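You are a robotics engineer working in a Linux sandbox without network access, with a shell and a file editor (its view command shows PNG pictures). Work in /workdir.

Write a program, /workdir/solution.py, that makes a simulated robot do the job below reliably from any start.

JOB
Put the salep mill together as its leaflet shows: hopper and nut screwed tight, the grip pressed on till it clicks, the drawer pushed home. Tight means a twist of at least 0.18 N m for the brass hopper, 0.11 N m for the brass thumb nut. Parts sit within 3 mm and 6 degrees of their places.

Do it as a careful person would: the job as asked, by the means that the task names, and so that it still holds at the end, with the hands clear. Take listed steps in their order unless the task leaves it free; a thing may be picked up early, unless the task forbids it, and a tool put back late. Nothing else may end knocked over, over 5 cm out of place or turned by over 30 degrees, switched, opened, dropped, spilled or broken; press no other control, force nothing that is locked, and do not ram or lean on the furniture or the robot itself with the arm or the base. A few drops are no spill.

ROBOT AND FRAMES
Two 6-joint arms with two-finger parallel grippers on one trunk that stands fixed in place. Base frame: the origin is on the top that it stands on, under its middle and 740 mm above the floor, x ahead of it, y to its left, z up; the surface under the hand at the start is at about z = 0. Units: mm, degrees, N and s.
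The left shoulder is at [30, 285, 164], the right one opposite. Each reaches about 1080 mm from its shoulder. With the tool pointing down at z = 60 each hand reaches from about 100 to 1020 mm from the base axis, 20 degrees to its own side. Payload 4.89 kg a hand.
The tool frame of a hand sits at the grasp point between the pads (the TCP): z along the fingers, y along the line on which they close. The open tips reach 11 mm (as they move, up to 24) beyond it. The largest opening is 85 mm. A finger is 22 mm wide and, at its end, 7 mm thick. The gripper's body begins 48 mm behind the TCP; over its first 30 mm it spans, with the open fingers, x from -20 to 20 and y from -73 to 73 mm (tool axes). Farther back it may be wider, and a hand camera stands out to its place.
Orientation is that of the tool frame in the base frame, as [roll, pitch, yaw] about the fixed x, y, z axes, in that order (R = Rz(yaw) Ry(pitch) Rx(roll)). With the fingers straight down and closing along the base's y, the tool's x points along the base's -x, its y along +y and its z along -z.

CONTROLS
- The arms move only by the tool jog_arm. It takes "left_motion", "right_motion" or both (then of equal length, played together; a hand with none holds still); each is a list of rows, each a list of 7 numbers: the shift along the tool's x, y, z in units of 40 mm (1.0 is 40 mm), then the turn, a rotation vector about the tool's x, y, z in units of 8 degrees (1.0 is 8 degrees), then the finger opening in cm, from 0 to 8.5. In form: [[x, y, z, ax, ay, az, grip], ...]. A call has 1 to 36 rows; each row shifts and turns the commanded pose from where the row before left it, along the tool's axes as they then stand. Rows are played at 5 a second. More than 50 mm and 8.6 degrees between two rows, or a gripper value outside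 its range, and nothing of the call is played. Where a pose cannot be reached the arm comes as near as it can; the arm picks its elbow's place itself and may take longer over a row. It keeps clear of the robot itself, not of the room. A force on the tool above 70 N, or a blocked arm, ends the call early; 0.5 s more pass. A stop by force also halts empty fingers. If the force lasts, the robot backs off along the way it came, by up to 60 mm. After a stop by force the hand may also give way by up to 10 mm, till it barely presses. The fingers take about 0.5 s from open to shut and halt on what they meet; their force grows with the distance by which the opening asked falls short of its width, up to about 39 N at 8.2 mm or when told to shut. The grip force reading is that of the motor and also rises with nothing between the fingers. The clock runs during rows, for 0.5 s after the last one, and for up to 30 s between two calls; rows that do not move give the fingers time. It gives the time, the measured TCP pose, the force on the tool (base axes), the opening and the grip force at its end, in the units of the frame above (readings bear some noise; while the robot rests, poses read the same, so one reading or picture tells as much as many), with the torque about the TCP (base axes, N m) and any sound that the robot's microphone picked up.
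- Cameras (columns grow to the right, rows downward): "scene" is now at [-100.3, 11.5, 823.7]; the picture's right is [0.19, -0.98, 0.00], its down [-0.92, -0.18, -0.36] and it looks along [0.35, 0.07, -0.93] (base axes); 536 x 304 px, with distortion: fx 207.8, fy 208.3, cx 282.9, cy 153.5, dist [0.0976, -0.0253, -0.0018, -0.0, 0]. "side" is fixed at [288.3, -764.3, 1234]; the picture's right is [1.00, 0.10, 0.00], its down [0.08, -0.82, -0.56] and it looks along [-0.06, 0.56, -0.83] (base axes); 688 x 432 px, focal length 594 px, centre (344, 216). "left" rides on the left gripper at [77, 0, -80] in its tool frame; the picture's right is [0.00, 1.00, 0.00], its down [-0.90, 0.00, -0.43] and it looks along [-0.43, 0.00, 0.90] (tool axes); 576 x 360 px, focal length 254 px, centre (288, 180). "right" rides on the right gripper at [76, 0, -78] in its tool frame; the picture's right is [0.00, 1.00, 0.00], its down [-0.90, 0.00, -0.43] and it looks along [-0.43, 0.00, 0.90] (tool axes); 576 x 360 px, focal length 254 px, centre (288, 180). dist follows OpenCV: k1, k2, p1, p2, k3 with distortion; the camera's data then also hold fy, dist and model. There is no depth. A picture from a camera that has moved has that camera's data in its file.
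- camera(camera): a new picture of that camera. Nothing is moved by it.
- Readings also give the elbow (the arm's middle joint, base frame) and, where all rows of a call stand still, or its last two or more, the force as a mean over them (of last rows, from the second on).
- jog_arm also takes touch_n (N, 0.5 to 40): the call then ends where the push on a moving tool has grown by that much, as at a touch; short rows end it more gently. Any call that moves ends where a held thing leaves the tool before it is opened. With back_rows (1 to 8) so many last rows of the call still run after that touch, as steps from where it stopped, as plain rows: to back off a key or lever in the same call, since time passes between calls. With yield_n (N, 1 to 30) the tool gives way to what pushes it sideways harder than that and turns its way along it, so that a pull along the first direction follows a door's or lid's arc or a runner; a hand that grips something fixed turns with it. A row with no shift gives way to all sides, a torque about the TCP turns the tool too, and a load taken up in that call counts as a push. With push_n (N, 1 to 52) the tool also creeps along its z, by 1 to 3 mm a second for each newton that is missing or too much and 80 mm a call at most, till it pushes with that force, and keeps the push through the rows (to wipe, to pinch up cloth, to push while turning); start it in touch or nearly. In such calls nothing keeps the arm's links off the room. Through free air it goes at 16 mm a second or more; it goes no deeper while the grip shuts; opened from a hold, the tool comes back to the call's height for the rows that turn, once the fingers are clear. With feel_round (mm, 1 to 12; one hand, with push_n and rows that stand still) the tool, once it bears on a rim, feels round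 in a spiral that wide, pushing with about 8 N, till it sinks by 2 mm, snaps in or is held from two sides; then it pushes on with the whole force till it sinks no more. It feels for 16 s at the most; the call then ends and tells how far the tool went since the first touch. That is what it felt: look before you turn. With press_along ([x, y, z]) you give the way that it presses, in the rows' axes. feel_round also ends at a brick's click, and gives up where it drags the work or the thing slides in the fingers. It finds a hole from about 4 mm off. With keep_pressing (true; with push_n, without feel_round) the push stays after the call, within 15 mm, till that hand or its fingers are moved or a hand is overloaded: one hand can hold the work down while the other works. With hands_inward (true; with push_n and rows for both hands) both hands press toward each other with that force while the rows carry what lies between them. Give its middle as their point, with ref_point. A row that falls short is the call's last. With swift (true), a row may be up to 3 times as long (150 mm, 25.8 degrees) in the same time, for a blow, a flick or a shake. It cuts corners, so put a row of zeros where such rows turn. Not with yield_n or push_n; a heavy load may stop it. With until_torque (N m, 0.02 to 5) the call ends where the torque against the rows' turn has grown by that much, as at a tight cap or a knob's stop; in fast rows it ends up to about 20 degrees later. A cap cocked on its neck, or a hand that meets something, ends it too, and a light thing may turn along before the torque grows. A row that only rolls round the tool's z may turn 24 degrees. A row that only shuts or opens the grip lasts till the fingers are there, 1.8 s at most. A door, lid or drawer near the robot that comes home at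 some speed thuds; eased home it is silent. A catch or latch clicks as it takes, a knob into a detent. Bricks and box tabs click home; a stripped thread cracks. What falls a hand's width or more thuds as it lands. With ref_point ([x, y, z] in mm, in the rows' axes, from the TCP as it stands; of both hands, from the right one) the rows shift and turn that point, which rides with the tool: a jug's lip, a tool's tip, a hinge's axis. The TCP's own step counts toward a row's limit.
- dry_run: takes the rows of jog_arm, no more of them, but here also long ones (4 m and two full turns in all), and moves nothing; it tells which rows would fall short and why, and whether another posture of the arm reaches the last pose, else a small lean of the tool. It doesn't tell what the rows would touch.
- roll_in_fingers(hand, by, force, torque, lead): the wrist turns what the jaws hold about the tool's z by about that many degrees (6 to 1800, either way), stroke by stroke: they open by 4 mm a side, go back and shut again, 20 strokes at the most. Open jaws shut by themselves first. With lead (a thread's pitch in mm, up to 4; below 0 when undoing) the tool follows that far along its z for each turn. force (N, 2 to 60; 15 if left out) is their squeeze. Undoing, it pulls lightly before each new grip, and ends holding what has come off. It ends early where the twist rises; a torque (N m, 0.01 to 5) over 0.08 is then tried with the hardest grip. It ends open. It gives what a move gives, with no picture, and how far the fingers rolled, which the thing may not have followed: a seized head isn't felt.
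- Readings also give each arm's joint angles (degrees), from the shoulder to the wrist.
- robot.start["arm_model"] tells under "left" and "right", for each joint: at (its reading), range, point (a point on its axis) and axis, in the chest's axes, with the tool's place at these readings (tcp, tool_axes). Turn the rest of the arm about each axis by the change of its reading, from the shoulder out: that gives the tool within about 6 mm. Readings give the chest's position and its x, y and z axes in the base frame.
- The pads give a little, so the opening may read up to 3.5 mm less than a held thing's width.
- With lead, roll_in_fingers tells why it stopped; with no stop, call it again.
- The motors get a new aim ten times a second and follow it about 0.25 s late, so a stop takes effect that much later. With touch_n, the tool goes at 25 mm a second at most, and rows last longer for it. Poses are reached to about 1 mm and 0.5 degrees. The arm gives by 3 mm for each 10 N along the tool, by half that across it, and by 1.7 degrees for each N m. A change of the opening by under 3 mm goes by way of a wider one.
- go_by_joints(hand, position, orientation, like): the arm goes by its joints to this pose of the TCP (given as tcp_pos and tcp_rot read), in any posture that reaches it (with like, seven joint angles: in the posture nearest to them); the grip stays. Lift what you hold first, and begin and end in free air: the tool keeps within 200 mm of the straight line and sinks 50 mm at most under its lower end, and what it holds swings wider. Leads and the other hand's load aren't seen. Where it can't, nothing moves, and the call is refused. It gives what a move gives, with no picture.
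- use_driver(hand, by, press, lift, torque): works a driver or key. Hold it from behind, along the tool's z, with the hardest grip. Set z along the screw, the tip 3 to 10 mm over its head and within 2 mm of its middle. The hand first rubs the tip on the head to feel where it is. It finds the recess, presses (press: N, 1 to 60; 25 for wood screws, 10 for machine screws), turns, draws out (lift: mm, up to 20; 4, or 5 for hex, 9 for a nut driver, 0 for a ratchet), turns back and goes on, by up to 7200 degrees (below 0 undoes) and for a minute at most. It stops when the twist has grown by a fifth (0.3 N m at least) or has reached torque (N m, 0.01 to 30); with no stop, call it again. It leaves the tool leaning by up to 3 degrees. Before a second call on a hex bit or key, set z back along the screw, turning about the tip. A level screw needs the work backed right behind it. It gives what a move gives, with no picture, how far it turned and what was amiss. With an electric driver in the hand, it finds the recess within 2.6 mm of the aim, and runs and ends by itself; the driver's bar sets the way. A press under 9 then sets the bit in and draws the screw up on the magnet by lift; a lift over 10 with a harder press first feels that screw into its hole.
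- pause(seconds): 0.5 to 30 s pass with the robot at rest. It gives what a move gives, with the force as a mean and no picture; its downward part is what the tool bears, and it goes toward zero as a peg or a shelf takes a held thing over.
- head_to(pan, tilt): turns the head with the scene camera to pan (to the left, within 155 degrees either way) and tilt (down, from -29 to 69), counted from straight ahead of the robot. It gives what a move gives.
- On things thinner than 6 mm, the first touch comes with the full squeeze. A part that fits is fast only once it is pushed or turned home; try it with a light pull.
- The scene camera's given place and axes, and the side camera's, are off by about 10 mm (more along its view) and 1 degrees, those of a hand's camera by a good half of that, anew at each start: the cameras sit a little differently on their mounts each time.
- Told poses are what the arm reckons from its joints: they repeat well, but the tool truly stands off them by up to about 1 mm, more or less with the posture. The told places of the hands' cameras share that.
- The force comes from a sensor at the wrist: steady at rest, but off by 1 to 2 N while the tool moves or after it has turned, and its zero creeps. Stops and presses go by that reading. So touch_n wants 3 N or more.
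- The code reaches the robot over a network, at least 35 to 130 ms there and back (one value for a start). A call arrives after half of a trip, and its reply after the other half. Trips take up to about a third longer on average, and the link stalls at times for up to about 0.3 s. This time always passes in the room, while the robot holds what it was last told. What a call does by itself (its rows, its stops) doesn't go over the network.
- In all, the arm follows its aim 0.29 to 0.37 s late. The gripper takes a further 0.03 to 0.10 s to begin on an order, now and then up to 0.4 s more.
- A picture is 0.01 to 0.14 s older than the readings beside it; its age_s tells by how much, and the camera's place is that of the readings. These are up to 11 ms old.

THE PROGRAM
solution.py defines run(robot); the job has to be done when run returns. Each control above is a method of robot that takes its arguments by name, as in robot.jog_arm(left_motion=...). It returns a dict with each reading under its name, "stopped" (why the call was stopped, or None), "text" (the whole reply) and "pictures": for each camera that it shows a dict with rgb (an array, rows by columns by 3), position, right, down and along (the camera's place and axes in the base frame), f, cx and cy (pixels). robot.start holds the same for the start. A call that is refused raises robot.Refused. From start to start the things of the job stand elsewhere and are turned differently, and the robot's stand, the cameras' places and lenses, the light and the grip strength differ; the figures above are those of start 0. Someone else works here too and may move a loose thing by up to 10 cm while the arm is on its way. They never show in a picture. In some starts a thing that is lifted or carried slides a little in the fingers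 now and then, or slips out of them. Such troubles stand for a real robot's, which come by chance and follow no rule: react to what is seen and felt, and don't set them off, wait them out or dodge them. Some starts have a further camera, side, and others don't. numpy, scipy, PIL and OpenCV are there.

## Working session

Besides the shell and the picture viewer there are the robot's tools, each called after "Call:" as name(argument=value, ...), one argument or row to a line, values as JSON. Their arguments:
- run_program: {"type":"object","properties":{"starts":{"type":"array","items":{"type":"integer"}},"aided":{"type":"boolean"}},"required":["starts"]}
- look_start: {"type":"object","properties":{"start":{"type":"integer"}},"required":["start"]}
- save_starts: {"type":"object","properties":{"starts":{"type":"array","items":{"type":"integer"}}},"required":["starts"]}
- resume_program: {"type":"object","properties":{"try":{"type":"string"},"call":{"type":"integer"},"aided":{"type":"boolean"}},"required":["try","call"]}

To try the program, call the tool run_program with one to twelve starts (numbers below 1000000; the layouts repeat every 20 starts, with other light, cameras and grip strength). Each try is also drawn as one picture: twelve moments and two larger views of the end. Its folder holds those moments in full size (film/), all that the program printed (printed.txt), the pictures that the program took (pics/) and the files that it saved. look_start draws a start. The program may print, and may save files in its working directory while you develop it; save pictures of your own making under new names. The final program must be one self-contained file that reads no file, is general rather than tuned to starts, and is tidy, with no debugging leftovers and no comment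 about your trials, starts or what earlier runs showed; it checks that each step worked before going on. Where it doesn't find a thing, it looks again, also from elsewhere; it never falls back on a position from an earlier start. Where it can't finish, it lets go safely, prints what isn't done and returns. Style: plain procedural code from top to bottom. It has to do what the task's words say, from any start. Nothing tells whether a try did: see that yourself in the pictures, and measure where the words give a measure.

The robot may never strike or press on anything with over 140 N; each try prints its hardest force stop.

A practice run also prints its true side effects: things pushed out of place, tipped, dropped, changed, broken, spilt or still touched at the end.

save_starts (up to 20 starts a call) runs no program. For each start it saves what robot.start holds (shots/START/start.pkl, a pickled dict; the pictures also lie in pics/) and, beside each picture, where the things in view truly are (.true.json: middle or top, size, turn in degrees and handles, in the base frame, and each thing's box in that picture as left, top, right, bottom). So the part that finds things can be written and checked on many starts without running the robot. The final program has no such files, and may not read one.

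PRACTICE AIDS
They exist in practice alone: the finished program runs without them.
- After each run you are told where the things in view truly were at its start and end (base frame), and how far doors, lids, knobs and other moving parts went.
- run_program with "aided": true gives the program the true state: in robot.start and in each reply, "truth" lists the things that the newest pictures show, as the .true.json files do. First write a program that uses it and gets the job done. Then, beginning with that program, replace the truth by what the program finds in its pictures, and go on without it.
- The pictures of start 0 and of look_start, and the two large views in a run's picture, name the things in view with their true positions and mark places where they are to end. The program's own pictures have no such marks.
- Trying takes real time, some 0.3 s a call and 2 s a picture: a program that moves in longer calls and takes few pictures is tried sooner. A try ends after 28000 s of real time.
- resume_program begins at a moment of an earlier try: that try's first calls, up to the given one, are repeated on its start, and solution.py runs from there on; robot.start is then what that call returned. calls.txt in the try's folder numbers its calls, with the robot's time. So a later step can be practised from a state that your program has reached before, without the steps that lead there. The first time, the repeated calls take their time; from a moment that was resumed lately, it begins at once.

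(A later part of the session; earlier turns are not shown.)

```bash
cd /workdir && cat src/c_fit.py src/d_find.py
```

```text
# ---------------------------------------------------------------- fitting outlines to the hand cameras' pictures

HANDS = ("left", "right")
NOMINAL_MOUNT = shift(77, 0, -80) @ turn(0, -25.52, 0) @ turn(0, 0, 90)
OPPONENT = np.array([[1 / 3, 1.5, 0], [1 / 3, -1.5, 1], [1 / 3, 0, -1]], np.float32)
mounts = {hand: NOMINAL_MOUNT for hand in HANDS}


def camera_pose(view):
    return view["tool"] @ mounts[view["hand"]]


def project(view, in_camera, points):
    q = apply(in_camera, points)
    return q[..., :2] / np.maximum(q[..., 2:], 1.0) * view["f"] + view["centre"]


def sample(image, uv, how=cv2.INTER_LINEAR):
    uv = uv.astype(np.float32)
    return cv2.remap(image, uv[..., 0], uv[..., 1], how, borderMode=cv2.BORDER_REPLICATE)


def in_sight(view, in_camera, points, blockers):
    """Which points lie in the picture with no arm and no blocker (thing, pose in the camera's frame) before them."""
    uv, rays, balls = project(view, in_camera, points), apply(in_camera, points), view["arms"]
    along = np.clip(unit(rays) @ balls[:, :3].T, 0, np.linalg.norm(rays, axis=1, keepdims=True))
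    missed = np.linalg.norm(along[..., None] * unit(rays)[:, None] - balls[:, :3], axis=2) > balls[:, 3]
    free = (uv > 3).all(axis=1) & (uv < 2 * view["centre"] - 3).all(axis=1) & missed.all(axis=1)
    for thing, pose in blockers:
        back = inv(pose)
        free[free] = ~hidden(thing, apply(back @ in_camera, points[free]), back[:3, 3])
    return free


def blockers_of(view, others=()):
    """The fingers, what they hold and the given (name, pose) things, as the camera sees them."""
    in_tool = [("finger", pose) for pose in pad_poses(view["opening"])] + view["held"]
    return ([(THINGS[name], inv(mounts[view["hand"]]) @ pose) for name, pose in in_tool]
            + [(THINGS[name], inv(camera_pose(view)) @ pose) for name, pose in others])


def edge_normals(view, in_camera, thing, shown):
    uv = project(view, in_camera, thing["point"][shown])
    ahead = project(view, in_camera, thing["point"][shown] + 0.01 * thing["along"][shown])
    return uv, unit((ahead - uv)[:, ::-1] * [1, -1])


def nearest_edges(view, uv, normal, reach):
    """For each point: how many pixels off along its normal the likeliest edge is, and how plain it is (0 to 1)."""
    steps = np.arange(-reach - 1, reach + 1.01, 0.5)
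    line = uv[:, None] + steps[:, None] * normal[:, None]
    across = (normal[:, ::-1] * [1, -1])[:, None]
    colours = sum(sample(view["image"], line + k * across, cv2.INTER_CUBIC) for k in (-1, 0, 1))
    slope = np.linalg.norm((colours[:, 2:] - colours[:, :-2]) / colours.mean(axis=1, keepdims=True) @ OPPONENT, axis=2)
    slope = ndimage.gaussian_filter1d(slope, 0.8, axis=1)
    before, here, after = slope[:, :-2], slope[:, 1:-1], slope[:, 2:]
    plain = ((here >= before) & (here > after)) * here ** 2 / (here ** 2 + 0.05 ** 2)
    offset = steps[2:-2] + 0.25 * (before - after) / np.minimum(before - 2 * here + after, -1e-9)
    best = np.arange(len(uv)), (plain * np.sqrt(here) * np.exp(-2 * (steps[2:-2] / reach) ** 2)).argmax(axis=1)
    return np.where(plain[best] > 0, offset[best], 0), plain[best]


def align(sights, spread, reaches):
    """Find the numbers x, expected within +-spread, that lay outlines on the pictures' edges.

    A sight is (thing, view, blockers, place); place(x) is the thing's pose in the camera's frame.
    Returns x and, for each sight, the share of its outline that met an edge and its number of points.
    """
    x, stiffness = np.zeros(len(spread)), 4 / np.square(spread)
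    shown, result = [None] * len(sights), np.zeros((len(sights), 2))
    for k, reach in enumerate(reaches):
        rows = []
        for i, (thing, view, blockers, place) in enumerate(sights):
            pose = place(x)
            if k in (0, len(reaches) // 2):
                shown[i] = outline(thing, inv(pose)[:3, 3])[0]
                shown[i] = shown[i][in_sight(view, pose, thing["point"][shown[i]], blockers)]
            if len(shown[i]) < 5:
                result[i] = 0
                continue
            uv, normal = edge_normals(view, pose, thing, shown[i])
            offset, plain = nearest_edges(view, uv, normal, reach)
            slopes = [((project(view, place(x + step), thing["point"][shown[i]]) - uv) * normal).sum(axis=1) * 1e3
                      for step in 1e-3 * np.eye(len(x))]
            rows.append(np.column_stack(slopes + [offset, plain]))
            result[i] = np.mean(plain * np.exp(-(offset / 0.9) ** 2)), len(plain)
        if not rows:
            break
        rows = np.vstack(rows)
        slopes, offset, plain = rows[:, :-2], rows[:, -2], rows[:, -1]
        step = np.zeros(len(x))
        for _ in range(5):
            weight = plain / (1 + ((offset - slopes @ step) / max(0.4, reach / 4)) ** 2)
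            step = np.linalg.solve(slopes.T @ (slopes * weight[:, None]) + np.diag(stiffness),
                                   slopes.T @ (weight * offset) - stiffness * x)
        x = x + step
    return x, result


def fit(name, pose, views, spread, reaches=(6, 4, 3, 2, 2), others=()):
    """Refine a thing's pose (spread: of its shift and turn, base axes). Returns it and how well it fits."""
    thing = THINGS[name]
    sights = [(thing, view, blockers_of(view, others),
               lambda x, back=inv(camera_pose(view)): back @ nudged(pose, x, thing["middle"])) for view in views]
    x, result = align(sights, spread, reaches)
    return nudged(pose, x, thing["middle"]), result[:, 0] @ result[:, 1] / (result[:, 1].sum() + 5)


def fit_mount(hand, box, views):
    """Refine how the camera sits on the hand, from the box seen from several sides. Returns the box and its fits."""
    old = mounts[hand]

    def mount(x):
        return old @ shift(*x[:3]) @ turn(*x[3:6])

    sights = [(THINGS["box"], view, blockers_of(view),
               lambda x, tool=view["tool"]: inv(tool @ mount(x)) @ nudged(box, x[6:])) for view in views]
    x, result = align(sights, [3, 3, 5, 0.5, 0.5, 0.5, 10, 10, 0.01, 0.01, 0.01, 5], (10, 8, 6, 4, 3, 2, 2, 2))
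    mounts[hand] = mount(x)
    return nudged(box, x[6:]), result[:, 0]


# ---------------------------------------------------------------- finding things in the pictures

DIRECTIONS = 12
SHADES = {  # ranges of brightness, warmth and redness, against the white of the table
    WALNUT: [(-2.0, -0.6), (0.12, 0.8), (0.035, 0.3)], WOOD: [(-1.4, 0.1), (0.38, 0.82), (-0.06, 0.06)],
    BRASS: [(-2.0, 1.0), (0.8, 4.0), (-1.0, -0.02)], STEEL: [(-1.4, -0.2), (-0.2, 0.42), (-0.06, 0.05)],
    IRON: [(-4.0, -0.75), (-0.3, 0.18), (-0.1, 0.06)], PALE: [(-0.8, 1.0), (-0.12, 0.16), (-0.05, 0.04)]}


def clues(view, shrink=1):
    """Two stacks of maps: how plainly an edge of each direction passes by, and how much a pixel is of each stuff."""
    if shrink not in view["clues"]:
        small = cv2.resize(view["image"], None, fx=1 / shrink, fy=1 / shrink, interpolation=cv2.INTER_AREA)
        tones = np.log(cv2.GaussianBlur(small, (0, 0), 0.9 if shrink == 1 else 0.6))
        du, dv = (cv2.Sobel(tones @ OPPONENT, -1, k, 1 - k) / 8 for k in (1, 0))
        uu, uv, vv = ((a * b).sum(axis=2) for a, b in ((du, du), (du, dv), (dv, dv)))
        power, angle = np.hypot(uu - vv, 2 * uv), np.arctan2(2 * uv, uu - vv)
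        plain = power / (power + 0.02 ** 2) * (power / (cv2.dilate(power, np.ones((3, 3))) + 1e-9))
        edges = [cv2.GaussianBlur(cv2.dilate(plain * np.exp(3.5 * (np.cos(angle - 2 * np.pi * k / DIRECTIONS) - 1)),
                                             np.ones((3, 3))), (0, 0), 1.0) for k in range(DIRECTIONS)]
        pixels = tones[::3, ::3].reshape(-1, 3)
        tones -= np.median(pixels[pixels[:, 2] >= np.percentile(pixels[:, 2], 85)], axis=0)
        tones = tones @ np.array([[0, 1, 0.64], [1, 0, -1], [0, -1, 0.36]], np.float32)
        stuffs = [np.clip(np.minimum(tones - low, high - tones) / [0.4, 0.14, 0.04] + 0.5, 0, 1).prod(axis=2)
                  for low, high in (np.transpose(SHADES[stuff]) for stuff in sorted(SHADES))]
        view["clues"][shrink] = (np.array([e - cv2.blur(e, (25, 25)) for e in edges], np.float16),
                                 np.array(stuffs, np.float16))
    return view["clues"][shrink]


def open_blocks(view):
    """Which blocks of 8 x 8 pixels the fingers and what they hold leave free."""
    if "open" not in view:
        v, u = np.mgrid[4:view["image"].shape[0]:8, 4:view["image"].shape[1]:8]
        far = 400 * np.c_[(np.c_[u.ravel(), v.ravel()] - 0.5 - view["centre"]) / view["f"], np.ones(u.size)]
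        free = in_sight(view, np.eye(4), far, blockers_of(view)).reshape(u.shape)
        view["open"] = ndimage.binary_erosion(free, border_value=1)
    return view["open"]


def read_maps(view, maps, layers, points):
    """What the maps hold where points (camera's frame) show, and whether they do."""
    rows, columns = view["image"].shape[:2]
    u, v = ((points[..., k] / np.maximum(points[..., 2], 1) * view["f"] + float(view["centre"][k] + 0.5)).astype(np.int32)
            for k in (0, 1))
    shown = (u >= 0) & (u < columns) & (v >= 0) & (v < rows)
    u, v, shrink = u * shown, v * shown, rows // maps.shape[1]
    shown &= open_blocks(view)[v >> 3, u >> 3]
    return maps[layers, v // shrink, u // shrink].astype(np.float32) * shown, shown


def thinned(items, count):
    return items[np.linspace(0, len(items) - 1, count).astype(int)]


@functools.lru_cache(maxsize=None)
def sketch(name, direction):
    """The numbers of a few edge points and skin points that show from a direction."""
    thing, eye = THINGS[name], THINGS[name]["middle"] + 350 * unit(direction)
    skin = np.random.default_rng(0).permutation(len(thing["skin"]))[:120]
    return thinned(outline(thing, eye)[0], 64), thinned(skin[~hidden(thing, thing["skin"][skin], eye)], 24)


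def best_views(views, points, others, count=4):
    """The views that show most of some points, and from nearest by."""
    worth = [in_sight(view, inv(camera_pose(view)), points, blockers_of(view, others)).mean()
             / (300 + np.linalg.norm(camera_pose(view)[:3, 3] - points[0])) for view in views]
    return [views[k] for k in np.argsort(worth)[::-1][:count] if worth[k] > 0]


def likeness(name, stances, spots, views, others):
    """How much the pictures look like the thing, for each stance (rows) shifted to each of some near spots."""
    thing, sums = THINGS[name], np.zeros((4, len(stances), len(spots)))
    middles = spots + apply(stances[0], thing["middle"])
    for view in best_views(views, thinned(spots, 20) + apply(stances[0], thinned(thing["skin"], 20)), others):
        back = inv(camera_pose(view))
        free = in_sight(view, back, middles, blockers_of(view, others)) | (thing["radius"] > 100)
        if not free.any():
            continue
        poses = back @ shift(*spots.mean(axis=0)) @ stances
        ways = np.rint(4 * unit(inv(poses)[:, :3, 3] - thing["middle"])).astype(int)
        lines, dots = map(np.array, zip(*[sketch(name, tuple(way)) for way in ways]))
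        point, along, skin = (p @ poses[:, :3, :3].transpose(0, 2, 1)
                              for p in (thing["point"][lines], thing["along"][lines], thing["skin"][dots]))
        normal = np.cross(point + poses[:, None, :3, 3], along)
        layer = np.rint(np.arctan2(normal[..., 1], normal[..., 0]) / np.pi * DIRECTIONS).astype(np.int32) % DIRECTIONS
        moved = poses[:, None, None, :3, 3] + ((spots[free] - spots.mean(axis=0)) @ back[:3, :3].T)[:, None]
        pixel = np.linalg.norm(apply(poses[0], thing["middle"])) / view["f"]
        maps = clues(view, int(np.clip(round((2.4 if thing["radius"] > 100 else 1.6) / pixel), 1, 4)))
        for k, (layers, p) in enumerate(((layer, point), (thing["stuff"][dots].astype(np.int32) - 1, skin))):
            found = read_maps(view, maps[k], layers[:, None], p[:, None].astype(np.float32) + moved.astype(np.float32))
            sums[2 * k:2 * k + 2, :, free] += np.mean(found, axis=3)
    return sums[0] / (sums[1] + 0.3) * (0.25 + sums[2] / (sums[3] + 0.1))


def likely_spots(name, height, views, others, near, pitch):
    """The spots of the table round which the pictures show the thing's main colour at a height."""
    thing, spots = THINGS[name], np.moveaxis(np.mgrid[-40:720:pitch, -520:620:pitch, 0:1][..., 0], 0, -1).astype(float)
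    stuff = int(np.bincount(thing["stuff"][thing["skin"][:, 2] > 0.6 * thing["middle"][2]]).argmax())
    wanted = np.ones(spots.shape[:2], bool) if near is None else np.linalg.norm(spots[..., :2] - near[0][:2], axis=-1) < near[1]
    points, likely = spots[wanted] + height * UP, np.zeros(wanted.shape)
    share, shown = np.swapaxes([read_maps(view, clues(view)[1], stuff - 1, apply(inv(camera_pose(view)), points))
                                for view in views], 0, 1)
    tinted = share.max(axis=0) > 0.4
    for k, view in enumerate(views):
        shown[k, tinted] *= in_sight(view, inv(camera_pose(view)), points[tinted], blockers_of(view, others))
    likely[wanted] = ((share - 0.42) * shown).sum(axis=0)
    return spots[wanted & (ndimage.maximum_filter(likely, 1 + 2 * int(np.ceil(0.22 * min(thing["radius"], 110) / pitch))) > 0.05)]


def guesses(name, stances, views, others, near=None, count=5):
    """The likeliest poses of a thing, by a sweep of its stances over the table (or near a point)."""
    large = THINGS[name]["radius"] > 100
    stances = np.array(stances)
    spots = likely_spots(name, apply(stances[0], THINGS[name]["middle"])[2] + 4, views, others, near, 6 if large else 4)
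    spots = spots if large else np.vstack([spots, spots + 10 * UP])
    tiles = (spots[:, :2] // 90) @ [1, 100]
    found = []
    for tile in np.unique(tiles):
        here = spots[tiles == tile]
        scores = likeness(name, stances, here, views, others)
        for _ in range(3):
            stance, spot = np.unravel_index(scores.argmax(), scores.shape)
            found.append((scores[stance, spot], shift(*here[spot]) @ stances[stance]))
            alike = np.abs(stances[:, :3, :3] - stances[stance, :3, :3]).max(axis=(1, 2)) < 0.6
            scores[np.ix_(alike, np.linalg.norm(here - here[spot], axis=1) < 18)] = -1
    found = sorted((guess for guess in found if not overlaps(name, guess[1], others)), key=lambda guess: -guess[0])
    return [pose for score, pose in found[:count] if score > 0.7 * found[0][0] > 0]


def stances_of(name, lean):
    """The thing resting on the table with its middle over the origin, in a given lean and each likely heading."""
    thing, leaning = THINGS[name], turn(*lean)
    if name == "box":
        yaws = heading(world.get(name, np.eye(4))[:, 0]) + np.arange(-42, 48, 6)
    elif name not in PARTS:
        yaws = range(-30, 31, 3)
    else:
        yaws = [0] if name in ROUND and abs(leaning[2, 2]) > 0.99 else range(0, 360, 10)
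    stance = shift(*-apply(leaning, thing["middle"])[:2], -apply(leaning, thing["point"])[:, 2].min()) @ leaning
    return [turn(z=yaw) @ stance for yaw in yaws]


def colour_match(name, pose, views, others):
    """How well the thing's visible skin has its colours in the pictures, each of its stuffs counting alike."""
    thing, stuffs = THINGS[name], np.unique(THINGS[name]["stuff"])
    rng, sums = np.random.default_rng(0), np.zeros((len(stuffs), 2))
    for view, (k, stuff) in itertools.product(views, enumerate(stuffs)):
        in_camera = inv(camera_pose(view)) @ pose
        dots = rng.permutation(thing["skin"][thing["stuff"] == stuff])[:100]
        dots = dots[in_sight(view, in_camera, dots, blockers_of(view, others) + [(thing, in_camera)])]
        sums[k] += np.sum(read_maps(view, clues(view)[1], int(stuff) - 1, apply(in_camera, dots)), axis=1)
    weights = np.minimum(sums[:, 1], 10)
    return weights @ (sums[:, 0] / (sums[:, 1] + 1)) / (weights.sum() + 0.1)


# ---------------------------------------------------------------- where things are

world = {}      # name -> where each loose thing was last seen
lost = {}       # name -> the point round which to look for a thing that is not where it was
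mill = {}       # name -> pose in the box's frame of each part that is fitted; these then belong to the box's shape
BOARDS = ("left board", "right board")
UPRIGHT, OVERTURNED = [(0, 0, 0)], [(0, 90, 0), (180, 0, 0)]
FALLEN = dict(drawer=OVERTURNED + [(-90, 0, 0)], spindle=[(0, 96.5, 0)], ring=[(90, 0, 0), (180, 0, 0)],
              hopper=OVERTURNED, cover=[(180, 0, 0), (0, 148, 0)], crank=[(100, 0, 0), (-100, 0, 0)],
              nut=[(0, 90, 0), (0, 141, 0)], grip=[(0, 90, 0)])
LOOK_ALIKE = dict(drawer=(0, 180), ring=range(-90, 90, 6))
FIXED, FLAT, LEANING = [0.01] * 6, [4, 4, 0.05, 0.05, 0.05, 8], [4, 4, 4, 8, 8, 8]
FOUND, SURE = 0.38, 0.5     # the least match for a thing to count as seen, and as seen beyond doubt


def around(*but):
    return [(name, pose) for name, pose in world.items() if name not in but]


def ground(points):
    """The height of the table or of a board under each point."""
    on_board = [(np.abs(apply(inv(world[name]), points)[..., :2]) < [135, 100]).all(axis=-1) for name in BOARDS if name in world]
    return 10.0 * np.any(on_board + [np.zeros(np.shape(points)[:-1], bool)], axis=0)


def resting(name, pose):
    """The pose set down on the table or a board, and level if it is nearly so."""
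    middle = THINGS[name]["middle"]
    if tilt(pose) < 30:
        pose = shift(*apply(pose, middle)) @ turn(z=heading(pose[:, 0])) @ shift(*-middle)
    floor = ground(apply(pose, middle)) if name in PARTS else 0.0
    return shift(z=floor - apply(pose, THINGS[name]["point"])[:, 2].min()) @ pose


def tipped(name, pose):
    """The pose leant over till its middle is as low as the ground under it allows."""
    middle = THINGS[name]["middle"]
    points = apply(pose, THINGS[name]["point"])
    x, y, _ = np.radians(points - apply(pose, middle)).T
    lift, roll, pitch = linprog([1, 0, 0], -np.c_[np.ones(len(x)), y, -x], points[:, 2] - ground(points),
                                bounds=[(None, None), (-20, 20), (-20, 20)]).x
    return nudged(pose, np.array([0, 0, lift, roll, pitch, 0]), middle)


def overlaps(name, pose, others):
    """Whether the thing would stand within one of the others."""
    points = apply(pose, thinned(THINGS[name]["skin"], 80))
    for other, place in others:
        if other in PARTS + ("box",):
            local = apply(inv(place), points) - THINGS[other]["middle"]
            half = np.ptp(THINGS[other]["skin"], axis=0) / 2
            within = (np.abs(local) < half).all(axis=1) & ((other not in ROUND) | (np.hypot(*local.T[:2]) < half[1]))
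            if within.mean() > 0.15:
                return True
    return "leaflet" in dict(others) and (np.abs(apply(inv(world["leaflet"]), points)[:, :2]) < [90, 205]).all(axis=1).any()


def match(name, pose, views, others):
    """How well a pose agrees with the pictures' edges and colours, from 0 to 1."""
    return fit(name, pose, views, FIXED, (2,), others)[1] * (0.5 + 0.5 * min(1.0, colour_match(name, pose, views, others) / 0.6))


def best_turn(name, pose, views, others, angles):
    """The thing turned about its own z axis to whichever of the angles matches best."""
    return max((pose @ turn(z=angle) for angle in angles), key=lambda turned: match(name, turned, views, others))


def refine(name, guess, views):
    """Fit a guess as resting flat and, across a board's edge, also as leaning. Returns the pose and its match."""
    thing, others = THINGS[name], around(name)
    views = best_views(views, apply(guess, thinned(thing["skin"], 30)), others)
    if not views:
        return guess, 0.0
    distance = min(np.linalg.norm(camera_pose(view)[:3, 3] - apply(guess, thing["middle"])) for view in views)
    reaches = (8, 6, 4, 3, 2, 2) if distance < 260 or thing["radius"] > 100 else (5, 4, 3, 2, 2)
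    points = apply(guess, thing["point"])
    pose, score = fit(name, resting(name, guess), views, FLAT, reaches, others)
    if name in PARTS and (np.ptp(ground(1.25 * points - 0.25 * points.mean(axis=0))) > 0 or tilt(guess) > 1):
        leanings = [fit(name, fit(name, start, views, LEANING, reaches, others)[0], views, LEANING, reaches[1:], others)
                    for start in (guess, tipped(name, guess), tipped(name, pose))]
        leaning, better = max(leanings, key=lambda found: found[1])
        if better > score + 0.03:
            pose = leaning
    if name in LOOK_ALIKE:
        pose = fit(name, best_turn(name, pose, views, others, LOOK_ALIKE[name]), views, FLAT, (3, 2, 2), others)[0]
    return pose, match(name, pose, views, others)


def locate(name, views, near=None, leans=UPRIGHT):
    """Search the pictures for a thing, all over or near a (point, radius). Returns its likeliest pose and match."""
    found = [refine(name, guess, views) for lean in leans
             for guess in guesses(name, stances_of(name, lean), views, around(name), near)]
    return max(found, key=lambda result: result[1], default=(None, 0.0))
```

```bash
cd /workdir && cat src/e_arm.py src/f_move.py src/g_look.py
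```

```text
# ---------------------------------------------------------------- the arms and the room that they need

DOWN = np.diag([-1.0, 1.0, -1.0, 1.0])
SIDE, OTHER = dict(left=1, right=-1), dict(left="right", right="left")
UPPER_ARM, FOREARM, WRIST_OFFSET, WRIST, TOOL = 425.0, 392.0, 134.0, 100.0, 242.0
TALLEST_PART = 116.0
CAMERA_POST = np.array([(0, 0, z, 47 if z < 70 else 28) for z in range(0, 600, 22)] + [(42, 0, 72, 27)], float)


def shoulder(hand, swing=0.0):
    return shift(60, 420 * SIDE[hand], 164) @ turn(z=swing)


def pose_at(hand, posture):
    """The tool's pose in a posture: the arm's swing, the wrist's place in the arm's plane and its three angles."""
    swing, out, up, pitch, roll, spin = posture
    return (shoulder(hand, swing) @ shift(out, -SIDE[hand] * WRIST_OFFSET, up) @ turn(y=pitch) @ shift(WRIST)
            @ turn(x=roll) @ turn(z=spin) @ shift(z=-TOOL) @ DOWN)


def posture_at(hand, pose):
    wrist = apply(inv(shoulder(hand)) @ pose, (0, 0, -TOOL))
    swing = heading(wrist) + SIDE[hand] * np.degrees(np.arcsin(min(1.0, WRIST_OFFSET / np.hypot(*wrist[:2]))))
    axes = turn(z=-swing) @ pose @ DOWN
    pitch, roll, spin = heading(axes[[2, 0], 2]), -np.degrees(np.arcsin(axes[1, 2])), heading(axes[1, [1, 0]])
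    out, _, up = apply(turn(z=-swing), wrist) - apply(turn(y=pitch), (WRIST, 0, 0))
    return np.array([swing, out, up, pitch, roll, spin])


def parking(hand):
    return pose_at(hand, (5 * SIDE[hand], 260, 440, 0, 35 * SIDE[hand], 0))


def arm_links(hand, pose):
    """The arm from its foot to its flange, each link as a row of balls (x, y, z, radius)."""
    swing, out, up, pitch = posture_at(hand, pose)[:4]
    span = np.hypot(out, up)
    rise = np.arctan2(up, out) + np.arccos(np.clip((UPPER_ARM ** 2 + span ** 2 - FOREARM ** 2) / (2 * UPPER_ARM * span), -1, 1))
    elbow, wrist = UPPER_ARM * np.array([np.cos(rise), 0, np.sin(rise)]), np.array([out, 0, up])
    inward = np.array([0, -SIDE[hand], 0])
    back, flange = apply(inv(shoulder(hand, swing)) @ pose, [(0, 0, -TOOL - 15), (0, 0, -150)])
    links = [(-150 * UP, 0 * UP, 70), (0 * UP, 160 * inward, 62), (138 * inward, elbow + 138 * inward, 55),
             (elbow + 150 * inward, elbow, 60), (elbow, wrist, 46), (wrist - 15 * inward, wrist + WRIST_OFFSET * inward, 46),
             (wrist + WRIST_OFFSET * inward, back, 46), (back, flange, 43)]
    return [np.c_[apply(shoulder(hand, swing), np.linspace(a, b, count)), np.full(count, radius)]
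            for a, b, radius in links for count in [2 + int(np.linalg.norm(b - a) / 35)]]


def hand_boxes(opening):
    """Half of the hand as boxes (low and high corner): finger tip, finger, knuckle, palm, body, camera and plug."""
    half, tip = opening / 2, tip_reach(opening)
    return np.array([[(-11, half, tip - 8), (11, half + 7.5, tip)], [(-11, half, tip - 44), (11, half + 13.5, tip - 7)],
                     [(-20, half, tip - 60), (20, half + 32, tip - 43)], [(-20, -20, -103), (20, 64 + 0.13 * opening, -48)],
                     [(-38, -20, -150), (38, 38, -95)], [(36, -15, -125), (100, 15, -80)], [(-56, -17, -120), (-31, 17, -82)]])


def hand_corners(opening):
    boxes, ends = hand_boxes(opening), np.array(list(itertools.product((0, 1), repeat=3)))
    corners = boxes[:, ends, range(3)].reshape(-1, 3)
    return np.vstack([corners, corners * [1, -1, 1]])


def box_gaps(boxes, points):
    """How far each point is from the nearest of some boxes or of their mirror images in y."""
    points = np.c_[points[:, 0], np.abs(points[:, 1]), points[:, 2]][:, None]
    beyond = np.maximum(np.maximum(boxes[:, 0] - points, points - boxes[:, 1]), 0)
    return np.sqrt(np.square(beyond).sum(axis=2).min(axis=1))


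def ball_gap(these, those):
    return (cdist(these[:, :3], those[:, :3]) - these[:, 3:] - those[:, 3]).min()


def cloud(things):
    """Points all over some (name, pose) things, without the boards' faces."""
    points = [apply(pose, THINGS[name]["skin"][THINGS[name]["skin"][:, 2] > (12 if name in BOARDS else -1)]) for name, pose in things]
    return np.vstack(points + [[(0, 0, 0)]])


def surroundings(hand, *groups, other_pose=None):
    """What a hand must keep clear of: some groups of things, and as balls the post, the wall and the other arm."""
    other_pose = parking(OTHER[hand]) if other_pose is None else other_pose
    corners = apply(other_pose, hand_corners(30))
    wall = world["leaflet"][0, 3] + 95 if "leaflet" in world else 630
    balls = [CAMERA_POST, [(wall + 1e5, 0, 0, 1e5)], np.c_[corners, np.full(len(corners), 12)]]
    return [cKDTree(cloud(group)) for group in groups], np.vstack(balls + arm_links(OTHER[hand], other_pose))


def strain(hand, pose, opening, room):
    """How awkward and cramped a pose is; infinite where it is out of reach or the arm would touch something."""
    _, out, up, pitch, roll, spin = posture_at(hand, pose)
    corners = apply(pose, hand_corners(opening))
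    if (out < 20 or not 140 < np.hypot(out, up) < 790 or max(abs(pitch), abs(roll)) > 64 or abs(spin) > 168
            or (corners[:, 2] - ground(corners)).min() < 1.4):
        return np.inf
    (trees, balls), links, boxes, back = room, arm_links(hand, pose), hand_boxes(opening), inv(pose)
    arm, body = np.vstack(links[1:]), np.vstack([balls] + links[:5])
    gaps = [ball_gap(arm, balls) / 3 - 3, ball_gap(np.vstack(links[5:]), np.vstack(links[:3])) / 3 - 3,
            (box_gaps(boxes, apply(back, body[:, :3])) - body[:, 3]).min() / 3 - 2]
    for tree in trees:
        points = apply(back, tree.data)
        points = points[(np.abs(points - (20, 0, -60)) < 105).all(axis=1)]
        reach = tree.query(arm[:, :3], distance_upper_bound=100)[0] - arm[:, 3]
        gaps.append(min(box_gaps(boxes, points).min(initial=25), reach.min() - 2))
    if min(gaps) < 0.6:
        return np.inf
    return np.sum(4 / np.minimum(gaps, 25)) + (pitch / 50) ** 2 + (roll / 50) ** 2 + (spin / 170) ** 2 + (out / 650) ** 4


def raised(pose, opening, load=()):
    """The pose, lifted till the hand and its (name, pose) load pass over all that may stand on the table."""
    points = apply(pose, np.vstack([hand_corners(opening), thinned(cloud(load), 400)]))
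    tops = [apply(place, THINGS[name]["point"])[:, 2].max() for name, place in around("leaflet")]
    skyline = np.full(len(points), max(tops + [TALLEST_PART]))
    if "leaflet" in world:
        x, y, _ = apply(inv(world["leaflet"]), points).T
        skyline = np.maximum(skyline, np.clip(1.73 * (x + 103), 0, 270) * (np.abs(y) < 240))
    return shift(z=max(0.0, (skyline + 15 - points[:, 2]).max())) @ pose


# ---------------------------------------------------------------- moving the hands

link = {}       # the robot, its latest readings and what it has heard
aims = {}       # hand -> the pose that it was last told to take
jaws = {}       # hand -> the opening that it was last told to take
held = {}       # hand -> (name, pose in the tool's frame, width) of what it holds
balked = []     # (hand, pose) of the places that did not serve; others are preferred to them


class Setback(Exception):
    """A step went otherwise than planned."""


def call(control, **arguments):
    """Use a control of the robot; returns why it stopped early, or None."""
    link["readings"] = getattr(link["robot"], control)(**arguments)
    link["heard"] += [line for line in link["readings"]["text"].splitlines() if line.startswith("heard")]
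    return link["readings"]["stopped"]


def tool_pose(hand):
    pose = shift(*link["readings"][hand + "_tcp_pos"])
    pose[:3, :3] = Rotation.from_euler("xyz", link["readings"][hand + "_tcp_rot"], degrees=True).as_matrix()
    return pose


def opening_of(hand):
    return link["readings"][hand + "_opening"]


def twist_on(hand):
    return link["readings"][hand + "_wrist_torque"][2]


def load_of(hand):
    return [held[hand][:2]] if hand in held else []


def apart(one, other):
    """The distance and the angle between two poses."""
    return np.linalg.norm(one[:3, 3] - other[:3, 3]), np.linalg.norm(rotvec(inv(one) @ other))


def rows_between(start, goal, opening, pace):
    """Rows of jog_arm for a straight move, at most pace mm each."""
    way, twist = goal[:3, 3] - start[:3, 3], rotvec(inv(start) @ goal)
    count = max(1, int(np.ceil(max(np.linalg.norm(way) / pace, np.linalg.norm(twist) / 8.4))))
    return [[*((start @ turn(*twist * k / count))[:3, :3].T @ way / count / 40).tolist(),
             *(twist / count / 8).tolist(), float(opening) / 10] for k in range(count)]


def still_rows(hand, count):
    return [[0, 0, 0, 0, 0, 0, float(jaws[hand]) / 10]] * count


def move(hand, *goals, pace=12.0, rest=1, **options):
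    """Go straight through the given poses, minding the load; returns why the hand stopped short, or None."""
    way, stopped = (aims[hand],) + goals, None
    rows = [row for start, goal in zip(way, goals) for row in rows_between(start, goal, jaws[hand], pace)] + still_rows(hand, rest)
    while rows and not stopped:
        stopped, rows = call("jog_arm", **{hand + "_motion": rows[:36]}, **options), rows[36:]
    off, (distance, angle) = inv(way[-1]) @ tool_pose(hand), apart(way[-1], tool_pose(hand))
    if stopped or distance > 2.5 or angle > 1.5:
        aims[hand] = tool_pose(hand)
    else:
        aims[hand] = way[-1] @ shift(*0.4 * off[:3, 3]) @ turn(*0.4 * rotvec(off))
    if hand in held and opening_of(hand) < 0.5 * held[hand][2] - 3:
        name, in_hand, _ = held.pop(hand)
        lost[name] = apply(tool_pose(hand) @ in_hand, (0, 0, 0)) * (1, 1, 0)
        raise Setback(f"the {name} slipped out of the fingers")
    return stopped


def reach(hand, *goals, **options):
    """Move, and make sure that the hand has arrived."""
    stopped = move(hand, *goals, **options)
    if not stopped and max(apart(tool_pose(hand), goals[-1])) > 2.5:
        stopped = move(hand, goals[-1], **options)
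    if max(apart(tool_pose(hand), goals[-1])) > 3:
        balked.append((hand, goals[-1]))
        raise Setback(f"the {hand} hand did not get to its place ({stopped or 'out of reach'})")


def settle(hand, goal, point=(0, 0, 0)):
    """Bring a point of the tool (its own frame) sideways to where it is at the goal, through the joints' play."""
    for within in (0.25, 0.3, 0.35, 0.45):
        miss = apply(tool_pose(hand), point) - apply(goal, point)
        if np.linalg.norm(miss[:2]) < within:
            return
        aims[hand] = shift(*0.3 * np.clip(miss, -1, 1)) @ aims[hand]
        move(hand, goal)


def set_jaws(hand, opening):
    jaws[hand] = min(opening, 85)
    move(hand, rest=3)


def rise(hand):
    """Go straight up till nothing on the table is in the way."""
    above = raised(aims[hand], opening_of(hand), load_of(hand))
    if above[2, 3] > aims[hand][2, 3] + 3:
        move(hand, above, pace=20, rest=0)


def travel(hand, goal, opening=None, alone=True):
    """Go over everything to above a pose, by the arm's own swing and reach; the other hand makes way first."""
    if alone:
        park(OTHER[hand])
    rise(hand)
    if opening is not None and hand not in held:
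        jaws[hand] = min(opening, 85)
    width = min(opening_of(hand), jaws[hand] or 85)
    start, end = posture_at(hand, aims[hand]), posture_at(hand, raised(goal, width, load_of(hand)))
    coarse = [pose_at(hand, posture) for posture in np.linspace(start, end, 9)]
    count = 1 + int(8 * np.max([np.divide(apart(*pair), (36, 8)) for pair in zip(coarse, coarse[1:])]))
    way = [raised(pose_at(hand, posture), width, load_of(hand)) for posture in np.linspace(start, end, count + 1)[1:]]
    reach(hand, *way, pace=40)


def park(hand):
    if max(apart(aims[hand], parking(hand))) > 10:
        travel(hand, parking(hand), alone=False)


# ---------------------------------------------------------------- looking

SURVEYS = ([(430, 330, -70), (280, 260, -30), (280, 160, 30), (280, 260, 120)],     # x, y and yaw of the left hand
           [(360, 330, 60), (440, 220, 100), (280, 160, 90), (280, 160, -120)])
LENS = dict(f=253.5, centre=np.array([287.5, 179.5]))


def view_from(hand, tool, opening):
    """What is known of a hand camera's picture before it is taken."""
    view = dict(LENS, hand=hand, tool=tool, opening=opening, held=load_of(hand), clues={})
    balls = np.vstack(arm_links(hand, tool)[:3] + arm_links(OTHER[hand], aims[OTHER[hand]])[:3] + [CAMERA_POST[:4]])
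    balls = balls[balls[:, 2] < 260]
    return dict(view, arms=np.c_[apply(inv(camera_pose(view)), balls[:, :3]), balls[:, 3]])


def look(hand):
    picture = link["robot"].camera(camera=hand)["pictures"][hand]
    return dict(view_from(hand, tool_pose(hand), opening_of(hand)), image=picture["rgb"].astype(np.float32) + 12,
                f=picture["f"], centre=np.array([picture["cx"], picture["cy"]]) - 0.5)


def staleness(hand, pose, tried):
    """How near a pose is to (hand, pose) places that have been tried."""
    return sum(4 * np.exp(-np.sum(np.divide(apart(pose, place), (60, 40)))) for who, place in tried if who == hand)


def look_at(point, distance, earlier=(), but=()):
    """Take a picture of a point from where nothing hides it, and from elsewhere than the earlier views."""
    points = point + np.vstack([np.c_[arc(18, count=6, last=300), np.zeros(6)], np.zeros(3)])
    tried, choices = balked + [(view["hand"], view["tool"]) for view in earlier], []
    for hand in HANDS:
        room = surroundings(hand, around())
        for yaw, pitch in itertools.product(range(0, 360, 30), (0, -25)):
            pose = shift(*point) @ turn(z=yaw) @ turn(y=pitch) @ DOWN @ shift(0.26 * distance - 77, 0, 80 - distance)
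            view = view_from(hand, raised(pose, 60, load_of(hand)), 60)
            shown = in_sight(view, inv(camera_pose(view)), points, blockers_of(view, around(*but))).mean()
            choices.append((strain(hand, view["tool"], 60, room) + staleness(hand, view["tool"], tried)
                            + 2 * (hand in held) - 8 * shown, hand, pose))
    cost, hand, pose = min(choices, key=lambda choice: choice[0])
    if cost == np.inf:
        return []
    travel(hand, pose, 60)
    return [look(hand)]


def survey(stations):
    views = []
    for hand, (x, y, yaw) in itertools.product(HANDS[::-1], stations):
        travel(hand, shift(x, y * SIDE[hand], 300) @ turn(z=yaw * SIDE[hand]) @ DOWN, 60)
        views.append(look(hand))
    return views


def spot(name, views, near=None):
    """The likeliest pose of a thing and its match; it is taken to have fallen over only if that is plainly likelier."""
    upright = locate(name, views, near)
    fallen = locate(name, views, near, FALLEN.get(name, []) if upright[1] < SURE else [])
    return fallen if fallen[1] > upright[1] + 0.06 else upright


def make_sure(name, views, near=None):
    """Find a thing in the views, looking more closely (which adds to the views) while that is in doubt."""
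    for _ in range(3):
        pose, score = spot(name, views, near)
        if score < 0.5 * FOUND:
            break
        if score < SURE:
            middle = apply(pose, THINGS[name]["middle"])
            closer = look_at(middle, 200, views[-2:], [name])
            views += closer
            pose, score = spot(name, closer, (middle, 40)) if closer else (pose, 0.0)
        if score > FOUND:
            world[name] = pose
            lost.pop(name, None)
            break
    return name not in lost


def search(name):
    """Look for a lost thing, first round where it was and then all over the table."""
    point, views = lost[name], []
    for _ in range(2):
        views += look_at(point, 300, views, [name])
        if views and make_sure(name, views, (point, 170)):
            return
    for stations in SURVEYS[::-1]:
        views += survey(stations)
        if make_sure(name, views):
            return
    raise Setback(f"the {name} is nowhere to be seen")


def follow(name, view, needed=True):
    """Bring a thing's pose up to date from a picture; returns how far it has moved."""
    before, middle = world[name], THINGS[name]["middle"]
    pose, score = refine(name, before, [view])
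    if score < SURE:
        moved, better = locate(name, [view], (apply(before, middle), 130))
        pose, score = (moved, better) if better > score + 0.08 else (pose, score)
    if score > FOUND:
        spin = heading((inv(pose) @ before)[:, 0])
        world[name] = pose @ turn(z=spin if name in ROUND else spin - wrap(spin, 180 if name == "ring" else 360))
    elif needed:
        lost[name] = apply(before, middle)
        balked.append((view["hand"], view["tool"]))
        raise Setback(f"the {name} is not where it was")
    return max(apart(before, world[name]))


def review(view, name):
    """Follow a thing and its neighbours in a picture; returns how far the farthest has moved."""
    moves = [follow(name, view)]
    for other, pose in around(name, "leaflet", *BOARDS):
        in_camera, blockers = inv(camera_pose(view)) @ pose, blockers_of(view, around(other))
        if (apart(pose, world[name])[0] < 220 and in_sight(view, in_camera, thinned(THINGS[other]["skin"], 40), blockers).mean() > 0.6
                and match(other, pose, [view], around(other)) < FOUND):
            moves.append(follow(other, view, needed=False))
    return max(moves)


def rough_box(views, near=None):
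    """The likeliest pose of the box in single pictures from a camera whose place is not yet well known."""
    found = [(pose, score * colour_match("box", pose, [view], [])) for view in views
             for guess in guesses("box", stances_of("box", (0, 0, 0)), [view], [], near, 3)
             for pose, score in [fit("box", guess, [view], [10, 10, 15, 0.5, 0.5, 5], (10, 7, 5, 3, 2, 2))]]
    if not found:
        raise Setback("the box is not to be seen")
    return max(found, key=lambda result: result[1])[0]


def calibrate(hand, views):
    """Learn how the camera sits on the hand by looking at the box from three sides. Returns those views."""
    point, close = world["box"][:3, 3] * (1, 1, 0), []
    for yaw, height, aside in ((70, 155, -60), (0, 200, 0), (-70, 155, 60)):
        travel(hand, shift(*point + height * UP) @ turn(z=yaw * SIDE[hand]) @ DOWN @ shift(-20, aside * SIDE[hand]), 30)
        close.append(look(hand))
    poses = [rough_box([view], (point, 50)) for view in close]
    terms = np.vstack([np.c_[np.eye(3)[:, :2], -view["tool"][:3, :3]] for view in close])
    x = np.linalg.lstsq(terms, np.hstack([pose[:3, 3] for pose in poses]), rcond=None)[0]
    mounts[hand] = shift(*x[2:]) @ mounts[hand]
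    world["box"], scores = fit_mount(hand, shift(*x[:2]) @ turn(z=heading(poses[1][:, 0])),
                                     close + [view for view in views if view["hand"] == hand])
    if scores[:3].min() < FOUND:
        raise Setback(f"the {hand} camera's pictures of the box don't agree")
    return close


def face_front(views):
    """Turn the box's frame so that -y is the side with the drawer's opening, where its pale floor shows."""
    floor = np.mgrid[-24:25:8, -47:-34:4, 23:24].reshape(3, -1).T.astype(float)

    def walled(pose):
        sums = np.array([2.0, 5.0])
        for view in views:
            in_camera = inv(camera_pose(view)) @ pose
            dots = floor[in_sight(view, in_camera, floor, blockers_of(view, around("box") + [("box", pose)]))]
            sums += np.sum(read_maps(view, clues(view)[1], WALNUT - 1, apply(in_camera, dots)), axis=1)
        return sums[0] / sums[1]

    for _ in range(4):
        world["box"] = min((world["box"] @ turn(z=angle) for angle in range(0, 360, 90)), key=walled)
        if walled(world["box"]) < 0.2:
            return
        views = views + look_at(apply(world["box"], (0, -58, 23)), 220, views[-2:])


def take_stock():
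    """Find everything on the table, and how the cameras sit on the hands."""
    world.clear()
    mounts.update(left=NOMINAL_MOUNT, right=NOMINAL_MOUNT)
    views = survey(SURVEYS[len(lost) > 0])
    lost.update({name: np.array([300.0, 0, 0]) for name in PARTS})
    world["box"] = rough_box(views)
    for hand in HANDS:
        views += calibrate(hand, views)
    for name, near in (("leaflet", ((600, 0), 200)), ("left board", ((330, 280), 250)), ("right board", ((330, -260), 250))):
        world[name], score = locate(name, views, near)
        if score < 0.5 * FOUND:
            raise Setback(f"the {name} is not to be seen")
    for name in ("hopper", "cover", "drawer", "crank", "grip", "nut", "spindle", "ring"):
        make_sure(name, views)
    face_front(views)
```

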